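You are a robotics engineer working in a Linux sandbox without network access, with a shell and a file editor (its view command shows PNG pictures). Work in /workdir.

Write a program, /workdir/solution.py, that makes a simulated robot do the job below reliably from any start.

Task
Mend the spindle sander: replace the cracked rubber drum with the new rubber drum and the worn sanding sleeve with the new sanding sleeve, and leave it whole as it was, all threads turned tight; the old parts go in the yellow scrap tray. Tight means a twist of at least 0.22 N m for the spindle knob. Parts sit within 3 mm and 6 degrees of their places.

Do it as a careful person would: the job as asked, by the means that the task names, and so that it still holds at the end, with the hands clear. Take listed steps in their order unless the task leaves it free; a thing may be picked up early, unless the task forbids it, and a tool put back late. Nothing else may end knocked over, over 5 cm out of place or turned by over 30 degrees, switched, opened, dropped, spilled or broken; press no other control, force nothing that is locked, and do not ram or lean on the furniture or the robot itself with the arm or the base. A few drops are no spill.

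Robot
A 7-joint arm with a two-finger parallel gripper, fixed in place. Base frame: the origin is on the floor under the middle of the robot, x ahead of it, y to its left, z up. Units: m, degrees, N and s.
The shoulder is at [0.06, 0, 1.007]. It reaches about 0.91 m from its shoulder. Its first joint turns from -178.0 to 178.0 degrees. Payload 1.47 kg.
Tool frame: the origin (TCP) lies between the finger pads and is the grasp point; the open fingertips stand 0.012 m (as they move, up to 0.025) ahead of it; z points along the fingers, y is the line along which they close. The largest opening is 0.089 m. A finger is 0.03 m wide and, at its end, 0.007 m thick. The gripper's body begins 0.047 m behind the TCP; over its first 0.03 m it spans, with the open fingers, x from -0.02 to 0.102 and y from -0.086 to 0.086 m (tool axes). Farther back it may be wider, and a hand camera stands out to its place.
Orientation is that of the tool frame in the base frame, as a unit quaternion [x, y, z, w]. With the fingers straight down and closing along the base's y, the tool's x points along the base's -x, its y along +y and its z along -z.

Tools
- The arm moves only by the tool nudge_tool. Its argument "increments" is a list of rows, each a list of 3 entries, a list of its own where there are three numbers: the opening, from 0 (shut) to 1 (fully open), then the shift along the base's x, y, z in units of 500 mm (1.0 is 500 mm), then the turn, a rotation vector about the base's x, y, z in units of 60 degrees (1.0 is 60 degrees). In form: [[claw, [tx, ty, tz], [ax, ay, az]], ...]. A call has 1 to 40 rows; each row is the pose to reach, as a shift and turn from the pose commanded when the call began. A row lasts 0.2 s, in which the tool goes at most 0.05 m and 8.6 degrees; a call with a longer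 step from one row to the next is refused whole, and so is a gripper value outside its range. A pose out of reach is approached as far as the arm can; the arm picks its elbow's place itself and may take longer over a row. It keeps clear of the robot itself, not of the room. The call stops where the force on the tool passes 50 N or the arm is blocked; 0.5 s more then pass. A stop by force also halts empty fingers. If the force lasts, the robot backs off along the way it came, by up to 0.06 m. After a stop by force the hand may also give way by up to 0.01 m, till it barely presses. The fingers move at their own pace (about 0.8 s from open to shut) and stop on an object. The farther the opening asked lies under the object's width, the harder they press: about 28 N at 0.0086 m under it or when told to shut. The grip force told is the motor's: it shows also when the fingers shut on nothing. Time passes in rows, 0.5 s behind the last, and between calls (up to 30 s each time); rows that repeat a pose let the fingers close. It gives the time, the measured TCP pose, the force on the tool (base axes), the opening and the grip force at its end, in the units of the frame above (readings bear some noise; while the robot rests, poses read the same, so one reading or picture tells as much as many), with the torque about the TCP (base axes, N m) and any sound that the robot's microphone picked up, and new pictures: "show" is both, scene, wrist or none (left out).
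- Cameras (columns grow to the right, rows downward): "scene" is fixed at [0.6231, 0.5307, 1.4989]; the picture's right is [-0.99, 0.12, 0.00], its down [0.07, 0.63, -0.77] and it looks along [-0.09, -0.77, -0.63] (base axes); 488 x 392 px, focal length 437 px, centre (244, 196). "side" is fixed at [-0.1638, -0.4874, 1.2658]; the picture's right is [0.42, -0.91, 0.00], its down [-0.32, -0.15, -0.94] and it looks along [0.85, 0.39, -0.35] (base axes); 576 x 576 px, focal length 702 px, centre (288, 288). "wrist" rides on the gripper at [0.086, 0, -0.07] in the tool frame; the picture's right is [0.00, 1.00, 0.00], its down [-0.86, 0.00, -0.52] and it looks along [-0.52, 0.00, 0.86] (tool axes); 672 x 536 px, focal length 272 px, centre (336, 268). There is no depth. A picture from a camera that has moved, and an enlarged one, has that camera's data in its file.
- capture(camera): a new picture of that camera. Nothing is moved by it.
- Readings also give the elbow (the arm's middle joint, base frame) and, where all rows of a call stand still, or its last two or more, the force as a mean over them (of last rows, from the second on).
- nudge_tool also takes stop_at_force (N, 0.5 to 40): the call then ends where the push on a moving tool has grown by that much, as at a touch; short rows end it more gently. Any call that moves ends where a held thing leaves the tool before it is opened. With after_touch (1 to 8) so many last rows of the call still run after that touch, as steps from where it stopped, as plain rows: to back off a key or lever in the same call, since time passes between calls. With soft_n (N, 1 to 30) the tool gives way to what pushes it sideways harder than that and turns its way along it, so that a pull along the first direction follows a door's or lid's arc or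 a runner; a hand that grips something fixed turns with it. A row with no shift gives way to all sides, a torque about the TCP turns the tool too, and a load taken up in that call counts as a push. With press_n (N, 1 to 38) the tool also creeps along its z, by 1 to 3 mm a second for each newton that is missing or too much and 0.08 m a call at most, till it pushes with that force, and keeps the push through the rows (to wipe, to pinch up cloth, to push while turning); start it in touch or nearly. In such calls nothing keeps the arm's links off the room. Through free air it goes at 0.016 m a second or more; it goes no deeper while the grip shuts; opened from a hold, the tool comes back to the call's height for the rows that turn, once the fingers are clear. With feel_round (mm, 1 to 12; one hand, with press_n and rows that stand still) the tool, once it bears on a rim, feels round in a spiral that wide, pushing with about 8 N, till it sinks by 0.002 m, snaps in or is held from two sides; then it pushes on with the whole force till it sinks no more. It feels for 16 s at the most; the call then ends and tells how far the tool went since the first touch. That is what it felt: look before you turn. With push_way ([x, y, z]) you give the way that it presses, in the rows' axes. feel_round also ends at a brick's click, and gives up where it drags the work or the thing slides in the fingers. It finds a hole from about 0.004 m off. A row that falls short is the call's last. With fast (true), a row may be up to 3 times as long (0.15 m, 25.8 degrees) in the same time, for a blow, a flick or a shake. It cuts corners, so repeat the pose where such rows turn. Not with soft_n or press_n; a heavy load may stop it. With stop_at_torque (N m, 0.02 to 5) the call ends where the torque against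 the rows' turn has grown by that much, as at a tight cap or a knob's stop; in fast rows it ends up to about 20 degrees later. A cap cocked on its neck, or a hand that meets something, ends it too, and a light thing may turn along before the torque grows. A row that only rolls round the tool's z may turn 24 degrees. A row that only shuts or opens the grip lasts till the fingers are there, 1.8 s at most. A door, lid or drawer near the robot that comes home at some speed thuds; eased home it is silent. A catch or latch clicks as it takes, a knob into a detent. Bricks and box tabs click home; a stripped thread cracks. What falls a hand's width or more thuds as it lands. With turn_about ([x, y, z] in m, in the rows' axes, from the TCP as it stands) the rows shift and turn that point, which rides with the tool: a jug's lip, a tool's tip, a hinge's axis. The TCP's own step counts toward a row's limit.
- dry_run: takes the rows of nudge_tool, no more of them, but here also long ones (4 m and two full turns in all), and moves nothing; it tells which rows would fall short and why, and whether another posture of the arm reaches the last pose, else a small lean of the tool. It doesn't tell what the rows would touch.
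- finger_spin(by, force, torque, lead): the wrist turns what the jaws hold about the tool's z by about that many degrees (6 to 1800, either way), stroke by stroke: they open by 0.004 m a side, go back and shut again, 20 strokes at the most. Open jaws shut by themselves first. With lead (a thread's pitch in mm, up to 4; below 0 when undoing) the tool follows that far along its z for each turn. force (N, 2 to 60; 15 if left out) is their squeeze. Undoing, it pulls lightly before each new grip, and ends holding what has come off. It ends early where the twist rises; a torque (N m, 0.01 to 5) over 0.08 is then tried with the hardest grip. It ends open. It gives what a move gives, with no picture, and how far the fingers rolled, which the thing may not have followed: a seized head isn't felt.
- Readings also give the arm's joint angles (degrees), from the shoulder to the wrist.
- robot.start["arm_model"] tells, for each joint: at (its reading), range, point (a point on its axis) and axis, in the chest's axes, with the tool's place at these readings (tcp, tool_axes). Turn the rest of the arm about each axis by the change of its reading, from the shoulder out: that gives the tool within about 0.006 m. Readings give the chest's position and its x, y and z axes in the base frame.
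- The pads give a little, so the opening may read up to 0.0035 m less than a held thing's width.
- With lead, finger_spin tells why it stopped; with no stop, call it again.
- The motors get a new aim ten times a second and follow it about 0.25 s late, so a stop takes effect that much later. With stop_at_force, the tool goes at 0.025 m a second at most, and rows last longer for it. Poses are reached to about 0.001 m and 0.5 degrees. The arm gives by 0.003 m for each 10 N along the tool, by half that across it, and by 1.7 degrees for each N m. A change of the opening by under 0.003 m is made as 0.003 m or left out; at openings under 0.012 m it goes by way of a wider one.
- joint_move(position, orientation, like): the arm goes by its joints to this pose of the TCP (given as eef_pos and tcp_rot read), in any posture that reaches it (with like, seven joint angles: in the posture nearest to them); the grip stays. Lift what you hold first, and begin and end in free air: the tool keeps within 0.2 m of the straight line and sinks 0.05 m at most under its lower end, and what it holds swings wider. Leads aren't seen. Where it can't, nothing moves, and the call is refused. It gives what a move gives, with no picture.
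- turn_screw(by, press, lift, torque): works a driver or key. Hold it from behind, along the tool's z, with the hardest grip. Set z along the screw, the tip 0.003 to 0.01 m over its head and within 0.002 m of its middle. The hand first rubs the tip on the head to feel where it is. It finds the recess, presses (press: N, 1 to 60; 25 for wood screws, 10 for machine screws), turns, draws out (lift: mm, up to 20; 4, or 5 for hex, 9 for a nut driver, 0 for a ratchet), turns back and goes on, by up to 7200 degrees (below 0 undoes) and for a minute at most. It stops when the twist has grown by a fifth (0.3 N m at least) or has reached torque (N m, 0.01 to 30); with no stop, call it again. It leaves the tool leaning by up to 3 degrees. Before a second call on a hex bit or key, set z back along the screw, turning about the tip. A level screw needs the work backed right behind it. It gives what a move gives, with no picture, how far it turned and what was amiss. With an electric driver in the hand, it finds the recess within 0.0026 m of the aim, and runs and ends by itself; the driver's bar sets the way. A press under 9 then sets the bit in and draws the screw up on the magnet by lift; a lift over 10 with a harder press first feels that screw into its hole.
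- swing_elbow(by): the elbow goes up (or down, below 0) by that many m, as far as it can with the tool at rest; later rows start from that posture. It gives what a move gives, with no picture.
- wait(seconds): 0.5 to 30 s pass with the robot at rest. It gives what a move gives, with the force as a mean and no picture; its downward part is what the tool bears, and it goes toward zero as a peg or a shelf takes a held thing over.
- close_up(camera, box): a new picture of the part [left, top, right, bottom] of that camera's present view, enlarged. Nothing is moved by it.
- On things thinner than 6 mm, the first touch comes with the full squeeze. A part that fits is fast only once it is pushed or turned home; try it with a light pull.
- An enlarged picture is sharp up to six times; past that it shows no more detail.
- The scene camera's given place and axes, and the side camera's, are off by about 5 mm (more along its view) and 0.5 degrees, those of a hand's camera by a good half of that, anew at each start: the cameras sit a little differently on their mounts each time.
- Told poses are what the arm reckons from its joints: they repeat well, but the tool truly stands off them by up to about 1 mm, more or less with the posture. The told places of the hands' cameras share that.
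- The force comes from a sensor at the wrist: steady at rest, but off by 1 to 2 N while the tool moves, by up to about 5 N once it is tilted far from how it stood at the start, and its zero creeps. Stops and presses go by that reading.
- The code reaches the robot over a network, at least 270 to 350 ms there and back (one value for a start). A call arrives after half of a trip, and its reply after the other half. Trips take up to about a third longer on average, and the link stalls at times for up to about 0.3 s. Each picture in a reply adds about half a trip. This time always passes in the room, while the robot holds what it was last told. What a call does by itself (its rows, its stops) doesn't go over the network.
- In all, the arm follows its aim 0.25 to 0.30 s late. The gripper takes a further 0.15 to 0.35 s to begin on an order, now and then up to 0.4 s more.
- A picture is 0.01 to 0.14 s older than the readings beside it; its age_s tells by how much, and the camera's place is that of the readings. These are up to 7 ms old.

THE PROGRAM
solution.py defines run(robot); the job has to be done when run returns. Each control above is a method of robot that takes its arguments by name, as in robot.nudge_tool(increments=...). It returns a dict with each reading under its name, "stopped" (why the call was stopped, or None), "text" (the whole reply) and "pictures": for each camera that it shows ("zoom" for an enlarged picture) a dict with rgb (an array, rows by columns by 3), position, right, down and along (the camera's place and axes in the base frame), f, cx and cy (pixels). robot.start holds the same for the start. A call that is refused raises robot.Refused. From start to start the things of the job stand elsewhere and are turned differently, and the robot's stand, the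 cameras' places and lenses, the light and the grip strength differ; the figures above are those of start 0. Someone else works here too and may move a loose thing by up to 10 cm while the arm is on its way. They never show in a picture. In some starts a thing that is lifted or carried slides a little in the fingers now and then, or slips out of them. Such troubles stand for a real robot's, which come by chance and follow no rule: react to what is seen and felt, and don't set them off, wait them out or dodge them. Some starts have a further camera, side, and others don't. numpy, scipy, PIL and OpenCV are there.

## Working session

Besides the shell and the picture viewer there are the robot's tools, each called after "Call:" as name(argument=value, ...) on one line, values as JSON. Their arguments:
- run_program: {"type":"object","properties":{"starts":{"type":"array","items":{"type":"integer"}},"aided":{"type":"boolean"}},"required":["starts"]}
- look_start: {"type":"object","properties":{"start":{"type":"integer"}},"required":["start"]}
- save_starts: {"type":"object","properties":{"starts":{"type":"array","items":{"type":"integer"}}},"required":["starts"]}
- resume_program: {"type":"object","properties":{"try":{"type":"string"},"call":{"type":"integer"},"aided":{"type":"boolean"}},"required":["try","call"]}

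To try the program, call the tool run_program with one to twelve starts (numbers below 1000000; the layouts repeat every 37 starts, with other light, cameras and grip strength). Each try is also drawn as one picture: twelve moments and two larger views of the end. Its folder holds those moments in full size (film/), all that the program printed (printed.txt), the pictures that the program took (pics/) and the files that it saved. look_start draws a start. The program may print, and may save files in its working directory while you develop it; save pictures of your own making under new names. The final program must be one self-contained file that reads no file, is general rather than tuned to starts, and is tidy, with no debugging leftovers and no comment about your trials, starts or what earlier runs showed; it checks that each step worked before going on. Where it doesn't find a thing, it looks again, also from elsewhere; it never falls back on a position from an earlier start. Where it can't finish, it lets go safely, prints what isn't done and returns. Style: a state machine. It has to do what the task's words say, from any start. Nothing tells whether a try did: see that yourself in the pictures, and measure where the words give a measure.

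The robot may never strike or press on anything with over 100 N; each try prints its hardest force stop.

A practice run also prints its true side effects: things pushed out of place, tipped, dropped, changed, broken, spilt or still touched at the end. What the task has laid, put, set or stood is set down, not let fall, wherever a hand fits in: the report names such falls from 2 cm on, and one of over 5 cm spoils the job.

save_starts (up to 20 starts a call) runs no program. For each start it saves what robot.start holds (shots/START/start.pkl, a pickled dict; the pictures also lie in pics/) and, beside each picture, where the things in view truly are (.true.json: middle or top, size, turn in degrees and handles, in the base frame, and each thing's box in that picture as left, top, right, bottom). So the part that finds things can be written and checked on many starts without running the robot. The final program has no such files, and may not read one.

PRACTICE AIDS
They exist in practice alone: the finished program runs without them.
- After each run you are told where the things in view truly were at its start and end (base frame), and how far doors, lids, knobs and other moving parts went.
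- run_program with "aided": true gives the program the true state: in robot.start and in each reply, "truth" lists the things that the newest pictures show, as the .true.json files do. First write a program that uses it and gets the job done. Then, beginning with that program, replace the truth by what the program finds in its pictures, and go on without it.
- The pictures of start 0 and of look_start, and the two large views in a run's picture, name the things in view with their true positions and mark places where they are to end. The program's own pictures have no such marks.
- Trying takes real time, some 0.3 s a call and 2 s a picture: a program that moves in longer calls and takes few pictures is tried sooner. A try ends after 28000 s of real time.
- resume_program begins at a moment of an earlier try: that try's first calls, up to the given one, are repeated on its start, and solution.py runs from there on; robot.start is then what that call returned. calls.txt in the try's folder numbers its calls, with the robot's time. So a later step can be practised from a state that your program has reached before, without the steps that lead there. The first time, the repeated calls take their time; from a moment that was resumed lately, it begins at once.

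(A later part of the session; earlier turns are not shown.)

Call:
run_program(starts=[1,2,3,4,5,6,7,8,9,10,11,12], aided=true)

```text
start 1: the program ran to its end; ended at 454 s after 169 calls; force stops 0; side effects: none; picture: runs/016_start1/film.png
truly, at the start (base frame, m): new rubber drum middle [0.276, -0.36, 0.77], turned 118.0 degrees; new sanding sleeve middle [0.511, -0.596, 0.77], turned -87.0 degrees; top flange middle [0.484, -0.4, 0.892], turned -135.0 degrees; spindle spacer middle [0.484, -0.4, 0.906], turned -135.0 degrees; spindle knob middle [0.484, -0.4, 0.925], turned -135.0 degrees; worn sanding sleeve middle [0.484, -0.4, 0.857], turned -135.0 degrees; yellow scrap tray top [0.551, -0.227, 0.744], turned -112.0 degrees
truly, at the end (base frame, m): new rubber drum middle [0.276, -0.36, 0.77], turned 118.0 degrees; new sanding sleeve middle [0.511, -0.596, 0.77], turned -87.0 degrees; top flange middle [0.484, -0.4, 0.892], turned -135.0 degrees; spindle spacer middle [0.414, -0.423, 0.834], turned -165.0 degrees; spindle knob middle [0.493, -0.318, 0.835], turned -84.0 degrees; worn sanding sleeve middle [0.484, -0.4, 0.857], turned -135.0 degrees; yellow scrap tray top [0.546, -0.227, 0.744], turned -111.0 degrees; scrap tray middle [0.546, -0.227, 0.755], turned -111.0 degrees
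The spindle knob is set aside.
PLACE, spindle spacer: it slipped out of the fingers
PICK, spindle spacer: it is no longer where it was
PICK, spindle spacer: it is no longer where it was
PICK, spindle spacer: there is no room to grip it
PICK, spindle spacer: it is no longer where it was
PICK, spindle spacer: it is no longer where it was
PICK, spindle spacer: it is no longer where it was
PICK, spindle spacer: it is not between the fingers
PICK, spindle spacer: it is no longer where it was
Not done: the spindle spacer is not set aside.
Not done: the top flange is not set aside.
Not done: the worn sanding sleeve is not put in the scrap tray.
Not done: the cracked rubber drum is not put in the scrap tray.
Not done: the new rubber drum is not fitted on the spindle.
Not done: the new sanding sleeve is not fitted on the spindle.
Not done: the top flange is not fitted on the spindle.
Not done: the spindle spacer is not fitted on the spindle.
Not done: the spindle knob is not fitted on the spindle.

start 2: the program ran to its end; ended at 825 s after 283 calls; force stops 0; side effects: none; picture: runs/016_start2/film.png
truly, at the start (base frame, m): new rubber drum middle [0.504, -0.427, 0.77], turned -27.0 degrees; new sanding sleeve middle [0.359, -0.291, 0.77], turned -82.0 degrees; top flange middle [0.59, -0.294, 0.892], turned -135.0 degrees; spindle spacer middle [0.59, -0.294, 0.906], turned -135.0 degrees; spindle knob middle [0.59, -0.294, 0.925], turned -135.0 degrees; worn sanding sleeve middle [0.59, -0.294, 0.857], turned -135.0 degrees; yellow scrap tray top [0.722, -0.118, 0.744], turned -126.0 degrees
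truly, at the end (base frame, m): new rubber drum middle [0.591, -0.294, 0.857], turned -26.0 degrees; new sanding sleeve middle [0.591, -0.294, 0.857], turned -66.0 degrees; top flange middle [0.591, -0.294, 0.892], turned -137.0 degrees; spindle spacer middle [0.591, -0.294, 0.906], turned -136.0 degrees; spindle knob middle [0.59, -0.294, 0.925], turned 112.0 degrees; cracked rubber drum middle [0.751, -0.136, 0.774], turned -102.0 degrees; worn sanding sleeve middle [0.696, -0.094, 0.774], turned -114.0 degrees; yellow scrap tray top [0.722, -0.118, 0.744], turned -126.0 degrees
The spindle knob is set aside.
The spindle spacer is set aside.
The top flange is set aside.
The worn sanding sleeve is put in the scrap tray.
The cracked rubber drum is put in the scrap tray.
The new rubber drum is fitted on the spindle.
The new sanding sleeve is fitted on the spindle.
The top flange is fitted on the spindle.
The spindle spacer is fitted on the spindle.
The spindle knob is fitted on the spindle.

start 3: the program ran to its end; ended at 808 s after 293 calls; force stops 0; side effects: none; picture: runs/016_start3/film.png
truly, at the start (base frame, m): new rubber drum middle [0.249, -0.331, 0.77], turned -37.0 degrees; new sanding sleeve middle [0.378, -0.465, 0.77], turned 43.0 degrees; top flange middle [0.449, -0.294, 0.892], turned -135.0 degrees; spindle spacer middle [0.449, -0.294, 0.906], turned -135.0 degrees; spindle knob middle [0.449, -0.294, 0.925], turned -135.0 degrees; worn sanding sleeve middle [0.449, -0.294, 0.857], turned -135.0 degrees; yellow scrap tray top [0.563, -0.088, 0.744], turned -114.0 degrees
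truly, at the end (base frame, m): new rubber drum middle [0.449, -0.294, 0.857], turned -25.0 degrees; new sanding sleeve middle [0.449, -0.294, 0.857], turned 62.0 degrees; top flange middle [0.449, -0.294, 0.892], turned -135.0 degrees; spindle spacer middle [0.449, -0.294, 0.906], turned -136.0 degrees; spindle knob middle [0.449, -0.294, 0.925], turned -77.0 degrees; cracked rubber drum middle [0.533, -0.07, 0.774], turned -92.0 degrees; worn sanding sleeve middle [0.595, -0.1, 0.774], turned -109.0 degrees; yellow scrap tray top [0.563, -0.088, 0.744], turned -114.0 degrees; sander leaflet middle [0.667, -0.351, 0.873], turned -137.0 degrees; scrap tray middle [0.563, -0.088, 0.755], turned -114.0 degrees
The spindle knob is set aside.
The spindle spacer is set aside.
The top flange is set aside.
The worn sanding sleeve is put in the scrap tray.
The cracked rubber drum is put in the scrap tray.
The new rubber drum is fitted on the spindle.
The new sanding sleeve is fitted on the spindle.
The top flange is fitted on the spindle.
The spindle spacer is fitted on the spindle.
The spindle knob is fitted on the spindle.

start 4: the program ran to its end; ended at 797 s after 276 calls; force stops 0; side effects: none; picture: runs/016_start4/film.png
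truly, at the start (base frame, m): new rubber drum middle [0.298, -0.361, 0.77], turned -117.0 degrees; new sanding sleeve middle [0.422, -0.505, 0.77], turned 126.0 degrees; top flange middle [0.449, -0.294, 0.892], turned -135.0 degrees; spindle spacer middle [0.449, -0.294, 0.906], turned -135.0 degrees; spindle knob middle [0.449, -0.294, 0.925], turned -135.0 degrees; worn sanding sleeve middle [0.449, -0.294, 0.857], turned -135.0 degrees; yellow scrap tray top [0.572, -0.091, 0.744], turned -111.0 degrees
truly, at the end (base frame, m): new rubber drum middle [0.449, -0.293, 0.857], turned -98.0 degrees; new sanding sleeve middle [0.449, -0.293, 0.857], turned 129.0 degrees; top flange middle [0.449, -0.294, 0.892], turned -136.0 degrees; spindle spacer middle [0.449, -0.294, 0.906], turned -136.0 degrees; spindle knob middle [0.449, -0.294, 0.925], turned -78.0 degrees; cracked rubber drum middle [0.604, -0.102, 0.774], turned -109.0 degrees; worn sanding sleeve middle [0.542, -0.073, 0.774], turned -107.0 degrees; yellow scrap tray top [0.572, -0.091, 0.744], turned -111.0 degrees; sander leaflet middle [0.668, -0.36, 0.873], turned -133.0 degrees
The spindle knob is set aside.
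The spindle spacer is set aside.
The top flange is set aside.
The worn sanding sleeve is put in the scrap tray.
The cracked rubber drum is put in the scrap tray.
The new rubber drum has slid in the fingers.
The new rubber drum is fitted on the spindle.
The new sanding sleeve is fitted on the spindle.
The top flange is fitted on the spindle.
The spindle spacer is fitted on the spindle.
The spindle knob has slid in the fingers.
The spindle knob is fitted on the spindle.

start 5: the program ran to its end; ended at 784 s after 280 calls; force stops 0; side effects: none; picture: runs/016_start5/film.png
truly, at the start (base frame, m): new rubber drum middle [0.431, -0.385, 0.77], turned -103.0 degrees; new sanding sleeve middle [0.379, -0.207, 0.77], turned -31.0 degrees; top flange middle [0.555, -0.258, 0.892], turned -135.0 degrees; spindle spacer middle [0.555, -0.258, 0.906], turned -135.0 degrees; spindle knob middle [0.555, -0.258, 0.925], turned -135.0 degrees; worn sanding sleeve middle [0.555, -0.258, 0.857], turned -135.0 degrees; yellow scrap tray top [0.635, -0.078, 0.744], turned -107.0 degrees
truly, at the end (base frame, m): new rubber drum middle [0.555, -0.258, 0.857], turned -84.0 degrees; new sanding sleeve middle [0.555, -0.258, 0.857], turned -25.0 degrees; top flange middle [0.555, -0.259, 0.892], turned -135.0 degrees; spindle spacer middle [0.555, -0.259, 0.906], turned -136.0 degrees; spindle knob middle [0.555, -0.258, 0.925], turned 113.0 degrees; cracked rubber drum middle [0.602, -0.067, 0.774], turned -115.0 degrees; worn sanding sleeve middle [0.667, -0.087, 0.774], turned -116.0 degrees; yellow scrap tray top [0.635, -0.078, 0.744], turned -107.0 degrees
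The spindle knob is set aside.
The spindle spacer is set aside.
The top flange is set aside.
The worn sanding sleeve is put in the scrap tray.
The cracked rubber drum is put in the scrap tray.
The new rubber drum is fitted on the spindle.
The new sanding sleeve is fitted on the spindle.
The top flange is fitted on the spindle.
The spindle spacer is fitted on the spindle.
The spindle knob is fitted on the spindle.

start 6: the program ran to its end; ended at 841 s after 293 calls; force stops 0; side effects: none; picture: runs/016_start6/film.png
truly, at the start (base frame, m): new rubber drum middle [0.547, -0.154, 0.77], turned 163.0 degrees; new sanding sleeve middle [0.698, -0.182, 0.77], turned 23.0 degrees; top flange middle [0.675, 0.06, 0.892], turned -90.0 degrees; spindle spacer middle [0.675, 0.06, 0.906], turned -90.0 degrees; spindle knob middle [0.675, 0.06, 0.925], turned -90.0 degrees; worn sanding sleeve middle [0.675, 0.06, 0.857], turned -90.0 degrees; yellow scrap tray top [0.633, 0.29, 0.744], turned -105.0 degrees
truly, at the end (base frame, m): new rubber drum middle [0.675, 0.061, 0.857], turned -178.0 degrees; new sanding sleeve middle [0.675, 0.061, 0.857], turned 40.0 degrees; top flange middle [0.675, 0.06, 0.892], turned -90.0 degrees; spindle spacer middle [0.675, 0.06, 0.906], turned -91.0 degrees; spindle knob middle [0.675, 0.06, 0.925], turned -96.0 degrees; cracked rubber drum middle [0.599, 0.299, 0.774], turned -67.0 degrees; worn sanding sleeve middle [0.665, 0.28, 0.774], turned -71.0 degrees; yellow scrap tray top [0.633, 0.29, 0.744], turned -105.0 degrees
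The spindle knob is set aside.
The spindle spacer is set aside.
The top flange is set aside.
The worn sanding sleeve is put in the scrap tray.
The cracked rubber drum is put in the scrap tray.
The new rubber drum is fitted on the spindle.
The new sanding sleeve is fitted on the spindle.
The top flange is fitted on the spindle.
The spindle spacer is fitted on the spindle.
The spindle knob is fitted on the spindle.

start 7: the program ran to its end; ended at 833 s after 301 calls; force stops 0; side effects: none; picture: runs/016_start7/film.png
truly, at the start (base frame, m): new rubber drum middle [0.356, -0.348, 0.77], turned -36.0 degrees; new sanding sleeve middle [0.411, -0.389, 0.77], turned -139.0 degrees; top flange middle [0.484, -0.258, 0.892], turned -135.0 degrees; spindle spacer middle [0.484, -0.258, 0.906], turned -135.0 degrees; spindle knob middle [0.484, -0.258, 0.925], turned -135.0 degrees; worn sanding sleeve middle [0.484, -0.258, 0.857], turned -135.0 degrees; yellow scrap tray top [0.603, -0.091, 0.744], turned -130.0 degrees
truly, at the end (base frame, m): new rubber drum middle [0.485, -0.258, 0.857], turned -16.0 degrees; new sanding sleeve middle [0.484, -0.258, 0.857], turned -122.0 degrees; top flange middle [0.484, -0.258, 0.892], turned -136.0 degrees; spindle spacer middle [0.484, -0.258, 0.906], turned -136.0 degrees; spindle knob middle [0.484, -0.258, 0.925], turned -68.0 degrees; cracked rubber drum middle [0.578, -0.066, 0.774], turned -112.0 degrees; worn sanding sleeve middle [0.63, -0.113, 0.774], turned -114.0 degrees; yellow scrap tray top [0.603, -0.091, 0.744], turned -130.0 degrees; sander leaflet middle [0.69, -0.343, 0.873], turned -135.0 degrees; scrap tray middle [0.603, -0.091, 0.755], turned -130.0 degrees
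The spindle knob is set aside.
The spindle spacer is set aside.
The top flange is set aside.
The worn sanding sleeve is put in the scrap tray.
The cracked rubber drum is put in the scrap tray.
The new rubber drum has slid in the fingers.
The new rubber drum is fitted on the spindle.
The new sanding sleeve is fitted on the spindle.
The top flange is fitted on the spindle.
The spindle spacer is fitted on the spindle.
The spindle knob is fitted on the spindle.

start 8: the program ran to its end; ended at 294 s after 66 calls; force stops 0; side effects: ss knob is still touched; picture: runs/016_start8/film.png
truly, at the start (base frame, m): new rubber drum middle [0.505, -0.481, 0.77], turned 58.0 degrees; new sanding sleeve middle [0.424, -0.459, 0.77], turned -43.0 degrees; top flange middle [0.59, -0.294, 0.892], turned -135.0 degrees; spindle spacer middle [0.59, -0.294, 0.906], turned -135.0 degrees; spindle knob middle [0.59, -0.294, 0.925], turned -135.0 degrees; worn sanding sleeve middle [0.59, -0.294, 0.857], turned -135.0 degrees; yellow scrap tray top [0.714, -0.096, 0.744], turned -141.0 degrees
truly, at the end (base frame, m): new rubber drum middle [0.505, -0.481, 0.77], turned 58.0 degrees; new sanding sleeve middle [0.424, -0.459, 0.77], turned -43.0 degrees; top flange middle [0.59, -0.294, 0.892], turned -135.0 degrees; spindle spacer middle [0.59, -0.294, 0.906], turned -135.0 degrees; spindle knob middle [0.41, -0.194, 1.112], turned -134.0 degrees; worn sanding sleeve middle [0.59, -0.294, 0.857], turned -135.0 degrees; yellow scrap tray top [0.714, -0.096, 0.744], turned -141.0 degrees
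The spindle knob has slid in the fingers.
PLACE, spindle knob: there is no room to set it down
PLACE, spindle knob: there is no room to set it down
PLACE, spindle knob: there is no room to set it down
PLACE, spindle knob: there is no room to set it down
PLACE, spindle knob: there is no room to set it down
PLACE, spindle knob: there is no room to set it down
PLACE, spindle knob: there is no room to set it down
PLACE, spindle knob: there is no room to set it down
PLACE, spindle knob: there is no room to set it down
Not done: the spindle knob is not set aside.
Not done: the spindle spacer is not set aside.
Not done: the top flange is not set aside.
Not done: the worn sanding sleeve is not put in the scrap tray.
Not done: the cracked rubber drum is not put in the scrap tray.
Not done: the new rubber drum is not fitted on the spindle.
Not done: the new sanding sleeve is not fitted on the spindle.
Not done: the top flange is not fitted on the spindle.
Not done: the spindle spacer is not fitted on the spindle.
Not done: the spindle knob is not fitted on the spindle.

start 9: the program ran to its end; ended at 791 s after 288 calls; force stops 0; side effects: none; picture: runs/016_start9/film.png
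truly, at the start (base frame, m): new rubber drum middle [0.34, -0.321, 0.77], turned 90.0 degrees; new sanding sleeve middle [0.347, -0.56, 0.77], turned -82.0 degrees; top flange middle [0.484, -0.4, 0.892], turned -135.0 degrees; spindle spacer middle [0.484, -0.4, 0.906], turned -135.0 degrees; spindle knob middle [0.484, -0.4, 0.925], turned -135.0 degrees; worn sanding sleeve middle [0.484, -0.4, 0.857], turned -135.0 degrees; yellow scrap tray top [0.55, -0.217, 0.744], turned -107.0 degrees
truly, at the end (base frame, m): new rubber drum middle [0.484, -0.399, 0.857], turned 95.0 degrees; new sanding sleeve middle [0.484, -0.399, 0.857], turned -62.0 degrees; top flange middle [0.485, -0.399, 0.892], turned -136.0 degrees; spindle spacer middle [0.484, -0.4, 0.906], turned -136.0 degrees; spindle knob middle [0.484, -0.4, 0.925], turned -139.0 degrees; cracked rubber drum middle [0.517, -0.205, 0.774], turned -117.0 degrees; worn sanding sleeve middle [0.582, -0.227, 0.774], turned -115.0 degrees; yellow scrap tray top [0.55, -0.217, 0.744], turned -107.0 degrees; scrap tray middle [0.55, -0.217, 0.755], turned -107.0 degrees
The spindle knob is set aside.
The spindle spacer is set aside.
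The top flange is set aside.
The worn sanding sleeve is put in the scrap tray.
The cracked rubber drum is put in the scrap tray.
The new rubber drum is fitted on the spindle.
The new sanding sleeve is fitted on the spindle.
The top flange is fitted on the spindle.
The spindle spacer is fitted on the spindle.
The spindle knob is fitted on the spindle.

start 10: the program ran to its end; ended at 846 s after 293 calls; force stops 0; side effects: none; picture: runs/016_start10/film.png
truly, at the start (base frame, m): new rubber drum middle [0.437, -0.383, 0.77], turned 87.0 degrees; new sanding sleeve middle [0.429, -0.301, 0.77], turned 115.0 degrees; top flange middle [0.59, -0.294, 0.892], turned -135.0 degrees; spindle spacer middle [0.59, -0.294, 0.906], turned -135.0 degrees; spindle knob middle [0.59, -0.294, 0.925], turned -135.0 degrees; worn sanding sleeve middle [0.59, -0.294, 0.857], turned -135.0 degrees; yellow scrap tray top [0.742, -0.107, 0.744], turned -115.0 degrees
truly, at the end (base frame, m): new rubber drum middle [0.591, -0.293, 0.857], turned 118.0 degrees; new sanding sleeve middle [0.591, -0.293, 0.857], turned 170.0 degrees; top flange middle [0.591, -0.294, 0.892], turned -137.0 degrees; spindle spacer middle [0.59, -0.294, 0.906], turned -136.0 degrees; spindle knob middle [0.59, -0.294, 0.925], turned 112.0 degrees; cracked rubber drum middle [0.765, -0.137, 0.774], turned -132.0 degrees; worn sanding sleeve middle [0.711, -0.09, 0.774], turned -113.0 degrees; yellow scrap tray top [0.742, -0.107, 0.744], turned -115.0 degrees
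The spindle knob has slid in the fingers.
The spindle knob is set aside.
The spindle spacer is set aside.
The top flange is set aside.
The worn sanding sleeve has slid in the fingers.
The worn sanding sleeve is put in the scrap tray.
The cracked rubber drum is put in the scrap tray.
The new rubber drum is fitted on the spindle.
The new sanding sleeve is fitted on the spindle.
The top flange is fitted on the spindle.
The spindle spacer is fitted on the spindle.
The spindle knob is fitted on the spindle.

start 11: the program ran to its end; ended at 838 s after 303 calls; force stops 0; side effects: none; picture: runs/016_start11/film.png
truly, at the start (base frame, m): new rubber drum middle [0.464, -0.345, 0.77], turned 166.0 degrees; new sanding sleeve middle [0.555, -0.392, 0.77], turned 26.0 degrees; top flange middle [0.626, -0.258, 0.892], turned -135.0 degrees; spindle spacer middle [0.626, -0.258, 0.906], turned -135.0 degrees; spindle knob middle [0.626, -0.258, 0.925], turned -135.0 degrees; worn sanding sleeve middle [0.626, -0.258, 0.857], turned -135.0 degrees; yellow scrap tray top [0.77, -0.081, 0.744], turned -135.0 degrees
truly, at the end (base frame, m): new rubber drum middle [0.625, -0.258, 0.857], turned -148.0 degrees; new sanding sleeve middle [0.625, -0.258, 0.857], turned 39.0 degrees; top flange middle [0.626, -0.258, 0.892], turned -133.0 degrees; spindle spacer middle [0.625, -0.258, 0.906], turned -133.0 degrees; spindle knob middle [0.626, -0.258, 0.925], turned 115.0 degrees; cracked rubber drum middle [0.78, -0.119, 0.774], turned -149.0 degrees; worn sanding sleeve middle [0.747, -0.054, 0.774], turned -115.0 degrees; yellow scrap tray top [0.77, -0.081, 0.744], turned -135.0 degrees
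The spindle knob has slid in the fingers.
The spindle knob is set aside.
The spindle spacer is set aside.
The top flange is set aside.
The worn sanding sleeve is put in the scrap tray.
LIFT, cracked rubber drum: it slipped out of the fingers
The cracked rubber drum is put in the scrap tray.
The new rubber drum is fitted on the spindle.
The new sanding sleeve is fitted on the spindle.
The top flange is fitted on the spindle.
The spindle spacer is fitted on the spindle.
The spindle knob is fitted on the spindle.

start 12: the program ran to its end; ended at 863 s after 304 calls; force stops 0; side effects: none; picture: runs/016_start12/film.png
truly, at the start (base frame, m): new rubber drum middle [0.546, -0.503, 0.77], turned -88.0 degrees; new sanding sleeve middle [0.437, -0.41, 0.77], turned 147.0 degrees; top flange middle [0.59, -0.223, 0.892], turned -135.0 degrees; spindle spacer middle [0.59, -0.223, 0.906], turned -135.0 degrees; spindle knob middle [0.59, -0.223, 0.925], turned -135.0 degrees; worn sanding sleeve middle [0.59, -0.223, 0.857], turned -135.0 degrees; yellow scrap tray top [0.75, -0.026, 0.744], turned -124.0 degrees
truly, at the end (base frame, m): new rubber drum middle [0.59, -0.223, 0.857], turned -48.0 degrees; new sanding sleeve middle [0.59, -0.223, 0.857], turned 171.0 degrees; top flange middle [0.59, -0.223, 0.892], turned -132.0 degrees; spindle spacer middle [0.591, -0.223, 0.906], turned -131.0 degrees; spindle knob middle [0.59, -0.223, 0.925], turned 117.0 degrees; cracked rubber drum middle [0.778, -0.044, 0.774], turned -130.0 degrees; worn sanding sleeve middle [0.722, -0.003, 0.774], turned -113.0 degrees; yellow scrap tray top [0.75, -0.026, 0.744], turned -124.0 degrees
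The spindle knob is set aside.
The spindle spacer is set aside.
The top flange is set aside.
The worn sanding sleeve is put in the scrap tray.
The cracked rubber drum is put in the scrap tray.
The new rubber drum is fitted on the spindle.
The new sanding sleeve is fitted on the spindle.
The top flange is fitted on the spindle.
The spindle spacer is fitted on the spindle.
The spindle knob is fitted on the spindle.
```

```bash
cd /workdir; cat > lg.sh <<'EOF'
#!/bin/bash
# lg.sh dir from to : compact log between two patterns
grep -v "find_part\|insert_rim\|find_tray" $1/log.txt | awk "/$2/,/$3/" | sed 's/ j\[[^]]*\]//; s/truetilt/tt/; s/stopped in row/row/; s/the force on the tool changed by as much as was asked.*/touch/; s/ [0-9.]*s$//' | cut -c1-${4:-210}
EOF
chmod +x lg.sh; for s in 1 2 3 4 5 6 7 8 9 10 11 12; do echo "start $s"; grep "MOVED" runs/016_start$s/log.txt; grep -B3 "has slid" runs/016_start$s/log.txt | grep "measure_held\|unchanged" | sed 's/at\[[^]]*\]//; s/err\[[^]]*\]//' | cut -c1-220; done
```

```text
start 1
   MOVED scrap tray [0.551, -0.227, 0.755] -> [0.546, -0.227, 0.755] 0
start 2
start 3
start 4
   M85 v[170] measure_held new rubber drum s0.45 c1.00  d[-0.6 -0.4  0.7] tilt2.2 dt0.2 spin20  truetilt 1 TRUEHELD[ 0.2 -1.2 32.8] held[ 0.1 -0.5 33. ] meas[-6.2 -0.7 36.7] 0.3s
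   M86 v[170] unchanged_score new rubber drum s0.26 c1.00  d[-0.  -0.   0.1] tilt2.0 dt0.0 spin20  truetilt 1 0.0s
   M115 v[265] measure_held spindle knob s0.36 c1.00  d[-1.3  0.5 -0.1] tilt0.7 dt0.7 spin113  truetilt 0 TRUEHELD[ 0.1 -0.6 16.6] held[ 0.3  0.9 16.6] meas[-1.2 -0.5 17.7] 0.4s
   M116 v[265] unchanged_score spindle knob s0.25 c1.00  d[-1.2  0.6  0.1] tilt0.2 dt0.0 spin112  truetilt 0 0.0s
start 5
start 6
start 7
   M91 v[183] measure_held new rubber drum s0.50 c1.00  d[-2.3 -3.2 -6.1] tilt2.8 dt3.2 spin19  truetilt 1 TRUEHELD[ 0.1  0.5 36. ] held[-0.   0.9 33.2] meas[-4.8  0.5 39.8] 0.3s
   M92 v[183] unchanged_score new rubber drum s0.11 c1.00  d[ 0.  -0.4 -0. ] tilt0.4 dt0.0 spin19  truetilt 1 0.0s
start 8
   M33 v[48] measure_held spindle knob s0.42 c1.00  d[-1.1 -1.2  3.1] tilt1.1 dt0.0 spin12  truetilt 1 TRUEHELD[ 0.6 -0.2 14.9] held[ 0.3 -0.3 16.5] meas[-1.6 -0.5 15.8] 0.5s
   M34 v[48] unchanged_score spindle knob s0.06 c1.00  d[ 0.  -0.2  0. ] tilt1.1 dt0.0 spin11  truetilt 1 0.0s
start 9
start 10
   M37 v[49] measure_held spindle knob s0.33 c1.00  d[-0.7  0.8  1.2] tilt0.2 dt0.0 spin10  truetilt 1 TRUEHELD[ 0.6 -0.9 17.3] held[-0.2  0.6 16.4] meas[ 0.8 -0.4 17.3] 0.5s
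   M38 v[49] unchanged_score spindle knob s0.16 c1.00  d[ 0.1 -0.   0. ] tilt0.2 dt0.0 spin10  truetilt 1 0.0s
   M69 v[123] measure_held worn sanding sleeve s0.44 c0.95  d[1.1 0.6 2. ] tilt0.5 dt1.9 spin0  truetilt 0 TRUEHELD[ 1.2 -0.3 32.8] held[ 0.2 -0.9 33.5] meas[-0.5 -0.2 34.3] 0.3s
   M70 v[123] unchanged_score worn sanding sleeve s0.28 c0.95  d[ 0.5 -0.2  0.4] tilt2.5 dt0.0 spin0  truetilt 0 0.0s
start 11
   M35 v[49] measure_held spindle knob s0.34 c1.00  d[ 1.   0.8 -0.5] tilt1.2 dt0.3 spin16  truetilt 1 TRUEHELD[-1.  -0.1 17.5] held[-0.2  0.1 16.4] meas[-0.6  0.6 18.4] 0.5s
   M36 v[49] unchanged_score spindle knob s0.22 c1.00  d[ 0.8  0.5 -0.9] tilt0.9 dt0.0 spin16  truetilt 1 0.0s
start 12
```

```bash
cd /workdir && ./lg.sh runs/016_start1 "== PICK spindle spacer" "#112 " | head -70; echo; ./lg.sh runs/016_start8 "== UNSCREW" "#50 " 260
```

```text
== PICK spindle spacer t=270.0 next call 53
#53 273.3 nudge_ 1  p[0.4923, -0.3182, 0.883] h99 l0.2 F[0.2, 0.3, -0.3] Tz0.01 op0.0396 g0.1  ["joints allow a turn about the tool's z of: [350.0, -40.0]"]
#54 275.1 nudge_ 3  p[0.4926, -0.318, 0.9636] h99 l0.2 F[-0.1, 0.0, -0.5] Tz0.01 op0.0396 g0.0  ["joints allow a turn about the tool's z of: [310.0, -40.0]"]
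#55 277.5 nudge_ 7  p[0.4837, -0.401, 0.9639] h47 l0.2 F[-0.1, 0.3, -0.2] Tz0.01 op0.0396 g0.1  ["joints allow a turn about the tool's z of: [290.0, -90.0]"]
#56 278.6 nudge_ 1  p[0.4835, -0.4009, 0.9637] h47 l0.2 F[-0.1, 0.4, -0.1] Tz0.01 op0.0396 g0.1  ["joints allow a turn about the tool's z of: [290.0, -90.0]"]
#57 281.2 nudge_ 8 {'stop_at_force': 6.0} p[0.4837, -0.4005, 0.9255] h47 l0.2 F[0.0, 0.2, -0.1] Tz0.02 op0.0396 g0.1  ["joints allow a turn about the tool's z of: [290.0, -90.0]"]
#58 282.4 nudge_ 1  p[0.4837, -0.4005, 0.9256] h47 l0.2 F[-0.1, 0.2, 0.0] Tz0.02 op0.0396 g0.1  ["joints allow a turn about the tool's z of: [290.0, -90.0]"]
#59 284.1 nudge_ 1  p[0.4837, -0.4005, 0.9256] h47 l0.2 F[-0.1, 0.1, 0.0] Tz0.02 op0.0221 g27.7  ["joints allow a turn about the tool's z of: [290.0, -90.0]"]
#60 close_up
   M37 v[60] measure_held spindle spacer s0.39 c0.81 at[ 0.4837 -0.4008  0.9057] d[ 0.3 -0.2 -0.5] tilt0.2 dt0.0 spin0 err[-1.3 -0.8 -0.3] tt 0 TRUEHELD[ 0.4  0.7 19.4] held[-0.3 -0.  19.4] meas[-0.2  0.3 19.9]
== LIFT spindle spacer t=284.1 next call 61
#61 287.6 nudge_ 9 {'stop_at_force': 30.0} p[0.4834, -0.4004, 0.9689] h47 l0.2 F[0.0, 0.3, -0.6] Tz0.0 op0.0221 g27.8  ["joints allow a turn about the tool's z of: [290.0, -90.0]"]
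#62 close_up
   M38 v[62] measure_held spindle spacer s0.59 c1.00 at[ 0.4834 -0.4008  0.9486] d[-0.1 -0.1 -0.4] tilt0.2 dt0.1 spin0 err[-0.6 -0.8 -0.4] tt 0 TRUEHELD[-0.1  0.2 19.7] held[-0.3  0.3 19.4] meas[-0.3  0.3 20.3]
   M39 v[62] unchanged_score spindle spacer s0.57 c1.00 at[ 0.4834 -0.4007  0.9487] d[-0.   0.  -0.3] tilt0.2 dt0.0 spin0 err[-0.6 -0.7 -0.3] tt 0
== PLACE spindle spacer t=287.6 next call 63
#63 290.7 nudge_ 3  p[0.4012, -0.4083, 0.9692] h40 l0.4 F[-0.2, 0.1, 0.1] Tz0.01 op0.0092 g0.1 STOP row 3: the held thing left the tool; the commanded pose is now the measured one ["joints allow a turn about th
PRINT PLACE, spindle spacer: it slipped out of the fingers
== RECOVER spindle spacer t=290.7 next call 64
#64 292.4 nudge_ 1  p[0.4012, -0.4083, 0.9691] h40 l0.4 F[-0.1, 0.1, -0.1] Tz0.01 op0.0403 g0.1  ["joints allow a turn about the tool's z of: [270.0, -80.0]"]
#65 294.2 nudge_ 4  p[0.4007, -0.4084, 1.0293] h40 l0.4 F[-0.1, 0.4, -0.2] Tz0.01 op0.0403 g0.0  ["joints allow a turn about the tool's z of: [270.0, -80.0]"]
== SEARCH spindle spacer t=294.2 next call 66
#66 295.8 nudge_ 2  p[0.3699, -0.4342, 1.0291] h40 l0.1 F[0.1, 0.0, -0.2] Tz0.02 op0.0403 g0.1  ["joints allow a turn about the tool's z of: [270.0, -80.0]"]
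#67 297.0 nudge_ 1  p[0.3706, -0.4335, 1.0146] h40 l0.1 F[-0.2, 0.3, 0.0] Tz0.01 op0.0403 g0.1  ["joints allow a turn about the tool's z of: [270.0, -80.0]"]
#68 capture
#69 303.1 nudge_ 20  p[0.42, -0.393, 1.0145] h-104 l0.2 F[-0.1, 0.4, 0.0] Tz0.01 op0.0403 g0.1  ["joints allow a turn about the tool's z of: [120.0, -230.0]"]
#70 305.0 nudge_ 5  p[0.4321, -0.3824, 1.0143] h-140 l0.3 F[0.0, 0.2, 0.0] Tz0.02 op0.0403 g0.1  ["joints allow a turn about the tool's z of: [80.0, -270.0]"]
#71 capture
== PICK spindle spacer t=305.0 next call 72
#72 308.0 nudge_ 1  p[0.432, -0.3824, 1.0141] h-140 l0.3 F[0.1, 0.2, -0.1] Tz0.02 op0.0403 g0.0  ["joints allow a turn about the tool's z of: [80.0, -270.0]"]
#73 310.4 nudge_ 6  p[0.4909, -0.197, 1.0134] h-115 l0.2 F[-0.2, 0.4, -1.0] Tz0.0 op0.0403 g0.0  ["joints allow a turn about the tool's z of: [80.0, -260.0]"]
#74 312.7 nudge_ 7  p[0.4906, -0.1978, 0.7986] h-115 l0.3 F[0.0, 0.3, 0.0] Tz0.01 op0.0403 g0.1  ["joints allow a turn about the tool's z of: [120.0, -300.0]"]
#75 capture
#76 close_up
   M51 v[76] measure_resting spindle spacer s0.34 c1.00 at[ 0.4968 -0.1812  0.7512] d[ 6.1 16.1  0. ] tilt90.0 dt5.7 spin0 err[ 82.8 241.8 -82.8] tt 90
#77 315.8 nudge_ 1  p[0.4971, -0.1815, 0.7987] h-113 l0.3 F[0.0, 0.3, 0.2] Tz0.01 op0.0403 g0.0  ["joints allow a turn about the tool's z of: [130.0, -300.0]"]
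#78 capture
#79 close_up
   M53 v[79] measure_resting spindle spacer s0.28 c1.00 at[ 0.5004 -0.1721  0.7512] d[3.5 9.1 0. ] tilt90.0 dt2.2 spin0 err[ 86.4 250.9 -82.8] tt 90
#80 319.2 nudge_ 2  p[0.5007, -0.1721, 0.7985] h-126 l0.3 F[0.1, 0.4, -0.1] Tz0.01 op0.0403 g0.1  ["joints allow a turn about the tool's z of: [110.0, -320.0]"]
#81 capture
#82 close_up
   M55 v[82] measure_resting spindle spacer s0.24 c1.00 at[ 0.5141 -0.1521  0.7512] d[13.8 20.   0. ] tilt90.0 dt13.7 spin0 err[100.1 270.9 -82.8] tt 90
PRINT PICK, spindle spacer: it is no longer where it was
== RECOVER spindle spacer t=319.2 next call 83
#83 322.1 nudge_ 1  p[0.5008, -0.1718, 0.7984] h-126 l0.2 F[0.0, 0.3, -0.1] Tz0.01 op0.0403 g0.0  ["joints allow a turn about the tool's z of: [110.0, -320.0]"]
#84 323.8 nudge_ 4  p[0.5001, -0.1719, 0.8586] h-126 l0.3 F[0.1, 0.4, -0.2] Tz0.01 op0.0403 g0.0  ["joints allow a turn about the tool's z of: [70.0, -280.0]"]
== SEARCH spindle spacer t=323.8 next call 85
#85 325.8 nudge_ 5  p[0.4996, -0.1719, 1.0143] h-126 l0.3 F[-0.3, 0.1, -0.3] Tz0.0 op0.0403 g0.0  ["joints allow a turn about the tool's z of: [70.0, -280.0]"]
#86 327.3 nudge_ 3  p[0.5151, -0.1346, 1.0143] h-111 l0.3 F[0.3, 0.3, -0.3] Tz0.02 op0.0403 g0.0  ["joints allow a turn about the tool's z of: [80.0, -270.0]"]
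#87 capture
== PICK spindle spacer t=327.3 next call 88
#88 330.7 nudge_ 1  p[0.5151, -0.1348, 1.0144] h-111 l0.3 F[0.0, 0.1, -0.3] Tz0.01 op0.0403 g0.1  ["joints allow a turn about the tool's z of: [80.0, -270.0]"]
#89 332.3 nudge_ 2  p[0.4791, -0.1822, 1.0144] h-114 l0.4 F[-0.1, 0.3, 0.2] Tz0.01 op0.0403 g0.0  ["joints allow a turn about the tool's z of: [80.0, -260.0]"]
#90 334.6 nudge_ 7  p[0.4796, -0.1822, 0.7985] h-113 l0.2 F[0.0, 0.4, -0.2] Tz0.02 op0.0403 g0.1  ["joints allow a turn about the tool's z of: [130.0, -310.0]"]
#91 capture
#92 close_up
   M60 v[92] measure_resting spindle spacer s0.21 c1.00 at[ 0.4805 -0.1842  0.7512] d[ 1.  -2.3  0. ] tilt90.0 dt7.6 spin0 err[ 66.5 238.8 -82.8] tt 90
PRINT PICK, spindle spacer: it is no longer where it was
== RECOVER spindle spacer t=334.6 next call 93
#93 337.6 nudge_ 1  p[0.4798, -0.1817, 0.7988] h-113 l0.0 F[0.0, 0.3, -0.3] Tz0.02 op0.0403 g0.0  ["joints allow a turn about the tool's z of: [130.0, -310.0]"]
#94 339.5 nudge_ 5  p[0.4792, -0.182, 0.8588] h-114 l0.0 F[-0.2, 0.4, -0.3] Tz0.02 op0.0403 g0.2  ["joints allow a turn about the tool's z of: [90.0, -260.0]"]
== SEARCH spindle spacer t=339.5 next call 95
#95 341.4 nudge_ 5  p[0.4796, -0.1816, 1.0139] h-113 l0.0 F[0.3, 0.2, -0.4] Tz0.01 op0.0403 g0.0  ["joints allow a turn about the tool's z of: [80.0, -260.0]"]
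#96 342.8 nudge_ 2  p[0.4953, -0.1453, 1.0144] h-114 l0.0 F[0.0, 0.2, -0.3] Tz0.0 op0.0403 g0.1  ["joints allow a turn about the tool's z of: [80.0, -270.0]"]
#97 capture
== PICK spindle spacer t=342.8 next call 98
#98 345.9 nudge_ 1  p[0.4954, -0.145, 1.0145] h-113 l0.0 F[-0.1, 0.3, -0.3] Tz0.01 op0.0403 g0.1  ["joints allow a turn about the tool's z of: [80.0, -270.0]"]
PRINT PICK, spindle spacer: there is no room to grip it
== RECOVER spindle spacer t=345.9 next call 99

== UNSCREW spindle knob t=40.7 next call 30
#30 51.4 nudge_ 1  p[0.5858, -0.2917, 1.1141] h61 l0.3 F[0.0, -0.2, -0.3] Tz0.0 op0.0549 g0.0  ["joints allow a turn about the tool's z of: [270.0, -90.0]"]
#31 52.5 nudge_ 1  p[0.5889, -0.2935, 1.1144] h61 l0.2 F[-0.2, 0.0, 0.2] Tz-0.01 op0.0549 g0.1  ["joints allow a turn about the tool's z of: [270.0, -90.0]"]
#32 54.4 nudge_ 5  p[0.5897, -0.2939, 0.9727] h61 l0.2 F[-0.2, -0.2, 0.3] Tz0.0 op0.0549 g0.1  ["joints allow a turn about the tool's z of: [280.0, -100.0]"]
#33 55.5 nudge_ 1  p[0.5898, -0.293, 0.9724] h61 l0.4 F[-0.1, -0.3, 0.1] Tz0.0 op0.0549 g0.1  ["joints allow a turn about the tool's z of: [280.0, -100.0]"]
#34 56.9 nudge_ 1  p[0.59, -0.2934, 0.9723] h61 l0.1 F[-0.3, 0.0, 0.0] Tz0.01 op0.0549 g0.0  ["joints allow a turn about the tool's z of: [280.0, -100.0]"]
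#35 57.9 nudge_ 1  p[0.5899, -0.2934, 0.9723] h61 l0.2 F[-0.1, -0.3, 0.2] Tz0.0 op0.0549 g0.2  ["joints allow a turn about the tool's z of: [280.0, -100.0]"]
#36 60.2 nudge_ 7 {'stop_at_force': 6.0} p[0.589, -0.2934, 0.9409] h61 l0.3 F[-0.3, -0.1, 0.0] Tz0.0 op0.0549 g0.1  ["joints allow a turn about the tool's z of: [280.0, -100.0]"]
#37 61.3 nudge_ 1  p[0.5893, -0.2936, 0.9417] h61 l0.3 F[-0.1, -0.4, -0.2] Tz0.0 op0.0549 g0.0  ["joints allow a turn about the tool's z of: [280.0, -100.0]"]
#38 127.6 finger  {'by': -1080.0, 'force': 30.0, 'torque': 1.0, 'lead': -1.25} p[0.5896, -0.2931, 0.9461] h141 l0.6 F[-0.1, -0.5, 0.0] Tz0.0 op0.0549 g0.0  ['fingers rolled: -800.0', 'strokes: 5']
#39 193.6 finger  {'by': -1080.0, 'force': 30.0, 'torque': 1.0, 'lead': -1.25} p[0.5903, -0.2931, 0.9486] h131 l1.1 F[-0.1, -0.3, -0.2] Tz-0.01 op0.0549 g0.0  ['fingers rolled: -710.0', 'strokes: 5']
#40 257.2 finger  {'by': -1080.0, 'force': 30.0, 'torque': 1.0, 'lead': -1.25} p[0.5904, -0.2937, 0.9559] h131 l0.5 F[-0.2, -0.4, -0.6] Tz-0.02 op0.0368 g27.1 STOP it has come off its thread and is still held ['fingers rolled: -720.0', 'strokes: 5']
#41 258.3 nudge_ 1  p[0.5904, -0.2937, 0.9556] h131 l0.5 F[-0.1, -0.3, -0.5] Tz-0.02 op0.0368 g27.5  ["joints allow a turn about the tool's z of: [350.0, -20.0]"]
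#42 close_up
   M28 v[42] measure_held spindle knob s0.41 c0.87 at[ 0.5901 -0.2939  0.9367] d[-0.  -0.4 -2.4] tilt1.4 dt1.2 spin86 err[ 0.1  0.1 -1.3] tt 2 TRUEHELD[ 0.7 -0.3 17.7] held[ 0.3  0.  16.5] meas[-0.  -0.3 18.9]
== LIFT spindle knob t=258.3 next call 43
#43 260.5 nudge_ 3 {'stop_at_force': 30.0} p[0.5904, -0.2933, 0.9684] h131 l0.5 F[0.1, -0.2, -0.6] Tz-0.01 op0.0368 g26.9  ["joints allow a turn about the tool's z of: [350.0, -20.0]"]
#44 close_up
   M29 v[44] measure_held spindle knob s0.39 c0.88 at[ 0.59   -0.2936  0.95  ] d[-0.1 -0.1  0.5] tilt1.5 dt0.1 spin86 err[-0.   0.4 -1. ] tt 2 TRUEHELD[ 0.4 -0.5 17.5] held[ 0.3 -0.3 16.5] meas[-0.  -0.4 18.4]
   M30 v[44] unchanged_score spindle knob s0.37 c0.88 at[ 0.5901 -0.2937  0.9499] d[ 0.  -0.2  0.3] tilt1.4 dt0.0 spin86 err[ 0.1  0.3 -1.1] tt 2
== PLACE spindle knob t=260.5 next call 45
#45 265.0 nudge_ 11  p[0.5072, -0.3013, 0.9685] h56 l0.1 F[0.0, 0.2, -0.9] Tz-0.01 op0.0368 g26.8  ["joints allow a turn about the tool's z of: [270.0, -90.0]"]
#46 266.5 nudge_ 3  p[0.5075, -0.302, 0.8658] h56 l0.1 F[0.2, -0.3, -0.1] Tz-0.01 op0.0364 g27.6  ["joints allow a turn about the tool's z of: [300.0, -90.0]"]
#47 capture
#48 close_up
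   M33 v[48] measure_held spindle knob s0.42 c1.00 at[ 0.5062 -0.3031  0.85  ] d[-1.1 -1.2  3.1] tilt1.1 dt0.0 spin12 err[-1.8 -1.1 -1. ] tt 1 TRUEHELD[ 0.6 -0.2 14.9] held[ 0.3 -0.3 16.5] meas[-1.6 -0.5 15.8]
   M34 v[48] unchanged_score spindle knob s0.06 c1.00 at[ 0.5073 -0.3021  0.8469] d[ 0.  -0.2  0. ] tilt1.1 dt0.0 spin11 err[-0.7 -0.1 -4.1] tt 1
PRINT The spindle knob has slid in the fingers.
PRINT PLACE, spindle knob: there is no room to set it down
== RECOVER spindle knob t=266.5 next call 49
#49 270.1 nudge_ 2  p[0.5075, -0.3021, 0.8761] h56 l0.1 F[-0.1, -0.2, -0.2] Tz-0.02 op0.0364 g27.7  ["joints allow a turn about the tool's z of: [300.0, -90.0]"]
== LIFT spindle knob t=270.1 next call 50
#50 close_up
```

```bash
cd /workdir && grep -h "MOVED" runs/015_*/log.txt | grep -v "fence" | sort | uniq -c | sort -rn | head -20; ./lg.sh runs/016_start11 "== PICK cracked" "== PLACE cracked" 170 | sed 's/\["joints.*//' | head -40;  for s in 2 3 4 5 6 7 9 10 11 12; do grep -c "" runs/016_start$s/log.txt; grep "leaflet" runs/016_start$s/log.txt | cut -c1-150; done
```

```text
== PICK cracked rubber drum t=387.0 next call 131
#131 390.1 nudge_ 1  p[0.7468, -0.0547, 0.8398] h85 l0.3 F[-0.1, -0.6, -0.2] Tz0.0 op0.0491 g0.2  
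#132 392.4 nudge_ 4  p[0.7346, -0.0542, 0.967] h85 l0.3 F[0.1, 0.1, 0.3] Tz-0.01 op0.0491 g0.1  
#133 394.7 nudge_ 7  p[0.6258, -0.2606, 0.9664] h66 l12.2 F[0.5, -0.5, 0.8] Tz0.03 op0.0491 g0.2  
#134 395.8 nudge_ 1  p[0.6255, -0.2608, 0.9668] h66 l12.1 F[-0.3, -0.3, 1.1] Tz0.01 op0.0491 g0.1  
#135 396.9 nudge_ 1  p[0.6255, -0.2609, 0.9668] h66 l12.1 F[-0.4, -0.3, 1.1] Tz0.0 op0.0491 g0.0  
#136 400.9 nudge_ 16 {'stop_at_force': 6.0} p[0.6255, -0.2612, 0.8889] h66 l12.1 F[-0.2, -0.6, 0.9] Tz0.02 op0.0491 g0.1  
#137 402.0 nudge_ 1  p[0.6255, -0.2612, 0.8892] h66 l12.1 F[-0.2, -0.4, 1.2] Tz0.02 op0.0491 g0.1  
#138 403.4 nudge_ 1  p[0.6251, -0.2611, 0.8892] h65 l12.1 F[-1.9, 0.0, 1.6] Tz0.01 op0.0312 g25.0  
#139 close_up
   M75 v[139] measure_held cracked rubber drum s0.43 c0.77 at[ 0.627  -0.259   0.8564] d[ 0.8 -0.5 -0.7] tilt0.2 dt0.0 spin0 err[ 1.  -1.  -0.6] tt 0 TRUEHELD[-4.   0.6 3
== LIFT cracked rubber drum t=403.4 next call 140
#140 408.5 nudge_ 20 {'stop_at_force': 30.0} p[0.6257, -0.2609, 0.9835] h65 l12.0 F[0.0, -0.7, 0.9] Tz0.02 op0.0212 g0.0 STOP row 19: the held thing left the tool; the co
PRINT LIFT, cracked rubber drum: it slipped out of the fingers
== RECOVER cracked rubber drum t=408.5 next call 141
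#141 410.3 nudge_ 1  p[0.6258, -0.2608, 0.9836] h65 l12.1 F[0.0, -0.7, 1.0] Tz0.01 op0.0491 g0.1  
#142 412.2 nudge_ 5  p[0.6256, -0.2609, 1.0434] h65 l12.1 F[0.0, -0.7, 0.6] Tz0.02 op0.0491 g0.0  
== SEARCH cracked rubber drum t=412.2 next call 143
#143 413.5 nudge_ 2  p[0.6091, -0.297, 1.0437] h65 l0.2 F[-0.5, -0.1, 0.2] Tz-0.01 op0.0491 g0.1  
#144 414.6 nudge_ 1  p[0.609, -0.2973, 1.0137] h65 l0.3 F[0.1, -0.3, -0.2] Tz-0.01 op0.0491 g0.0  
#145 capture
#146 close_up
   M84 v[146] measure_on_spindle cracked rubber drum s0.59 c0.97 at[ 0.6267 -0.2588  0.8584] d[-0.  -0.  -4.7] tilt0.0 dt0.0 spin0 err[ 0.7 -0.8  1.4] tt 0
== PICK cracked rubber drum t=414.6 next call 147
#147 419.0 nudge_ 1  p[0.6092, -0.2972, 1.0142] h65 l0.2 F[-0.3, -0.3, 0.1] Tz-0.01 op0.0491 g0.2  
#148 421.0 nudge_ 2  p[0.6261, -0.2612, 1.0151] h65 l11.7 F[-0.2, -0.4, 1.1] Tz0.01 op0.0491 g0.1  
#149 422.3 nudge_ 2  p[0.6252, -0.2616, 0.9673] h65 l11.7 F[-0.5, -0.2, 1.2] Tz0.0 op0.0491 g0.0  
#150 423.4 nudge_ 1  p[0.6253, -0.2615, 0.9669] h65 l12.2 F[0.0, -0.6, 1.3] Tz0.02 op0.0491 g0.0  
#151 424.5 nudge_ 1  p[0.6253, -0.2614, 0.9669] h65 l12.2 F[-0.2, -0.5, 1.0] Tz0.01 op0.0491 g0.1  
#152 425.5 nudge_ 1  p[0.6264, -0.2605, 0.9669] h66 l11.8 F[0.0, -0.6, 1.1] Tz0.01 op0.0491 g0.0  
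#153 426.6 nudge_ 1  p[0.6258, -0.2606, 0.9672] h65 l11.9 F[-0.1, -0.5, 1.0] Tz0.01 op0.0491 g0.0  
#154 430.7 nudge_ 16 {'stop_at_force': 6.0} p[0.6258, -0.261, 0.8909] h65 l11.9 F[0.1, -0.7, 1.2] Tz0.02 op0.0491 g0.0  
#155 431.8 nudge_ 1  p[0.6257, -0.261, 0.8909] h65 l11.9 F[0.0, -0.5, 1.1] Tz0.02 op0.0491 g0.2  
#156 433.4 nudge_ 1  p[0.6255, -0.2609, 0.8909] h65 l11.8 F[-1.2, 0.1, 1.2] Tz0.02 op0.0312 g25.2  
#157 close_up
   M85 v[157] measure_held cracked rubber drum s0.34 c0.77 at[ 0.627  -0.2589  0.8567] d[ 0.8 -0.4 -1.7] tilt0.5 dt0.1 spin0 err[ 1.   0.1 -0.3] tt 0 TRUEHELD[-5.4  0.9 3
== LIFT cracked rubber drum t=433.4 next call 158
#158 439.2 nudge_ 20 {'stop_at_force': 30.0} p[0.6251, -0.2604, 0.9889] h65 l11.8 F[-0.6, -0.5, 0.6] Tz0.0 op0.0312 g25.4  
#159 440.7 nudge_ 3 {'stop_at_force': 30.0} p[0.6255, -0.2612, 1.004] h65 l11.9 F[-0.2, -0.7, 0.3] Tz0.01 op0.0312 g24.3  
#160 close_up
457
   M16 v[2, 7, 29] find_leaflet sander leaflet s0.39 c0.87 at[ 0.7333 -0.4009  0.8715] d[16.3 21.   0. ] tilt0.0 dt0.0 spin-135 err[-11.7  15.1  -1.5]
473
   M16 v[2, 7, 29] find_leaflet sander leaflet s0.47 c0.96 at[ 0.6531 -0.3361  0.8723] d[76.4 84.6  0. ] tilt0.0 dt0.0 spin-138 err[-13.9  14.9  -0.7]
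452
   M16 v[2, 7, 29] find_leaflet sander leaflet s0.59 c0.97 at[ 0.6519 -0.3466  0.8724] d[76.6 74.4  0. ] tilt0.0 dt0.0 spin-133 err[-16.1  13.4  -0.6]
454
   M16 v[2, 7, 29] find_leaflet sander leaflet s0.48 c1.00 at[ 0.7574 -0.3257  0.872 ] d[74.7 59.9  0. ] tilt0.0 dt0.0 spin-134 err[-13.6  13.3  -1. ]
468
   M16 v[2, 7, 29] find_leaflet sander leaflet s0.33 c0.94 at[0.8341 0.0973 0.8731] d[-20.3  37.3   0. ] tilt0.0 dt0.0 spin-90 err[-21.9   2.3   0.1] 
485
   M16 v[2, 7, 29] find_leaflet sander leaflet s0.47 c0.95 at[ 0.6762 -0.3297  0.8725] d[64.6 56.5  0. ] tilt0.0 dt0.0 spin-135 err[-13.8  13.3  -0.5]
463
   M16 v[2, 7, 29] find_leaflet sander leaflet s0.49 c1.00 at[ 0.6996 -0.4462  0.8722] d[88.1 79.4  0. ] tilt0.0 dt0.0 spin-139 err[-14.4  15.8  -0.8]
481
   M16 v[2, 7, 29] find_leaflet sander leaflet s0.35 c1.00 at[ 0.7414 -0.3844  0.8724] d[24.6 36.   0. ] tilt0.0 dt0.0 spin-133 err[-12.6  15.6  -0.6]
498
   M16 v[2, 7, 29] find_leaflet sander leaflet s0.40 c0.93 at[ 0.8305 -0.3208  0.8722] d[76.7 65.4  0. ] tilt0.0 dt0.0 spin-138 err[-13.5  15.2  -0.8]
483
   M16 v[2, 7, 29] find_leaflet sander leaflet s0.43 c1.00 at[ 0.802  -0.2669  0.8723] d[83.4 84.   0. ] tilt0.0 dt0.0 spin-130 err[-9.  17.1 -0.7] tr
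```

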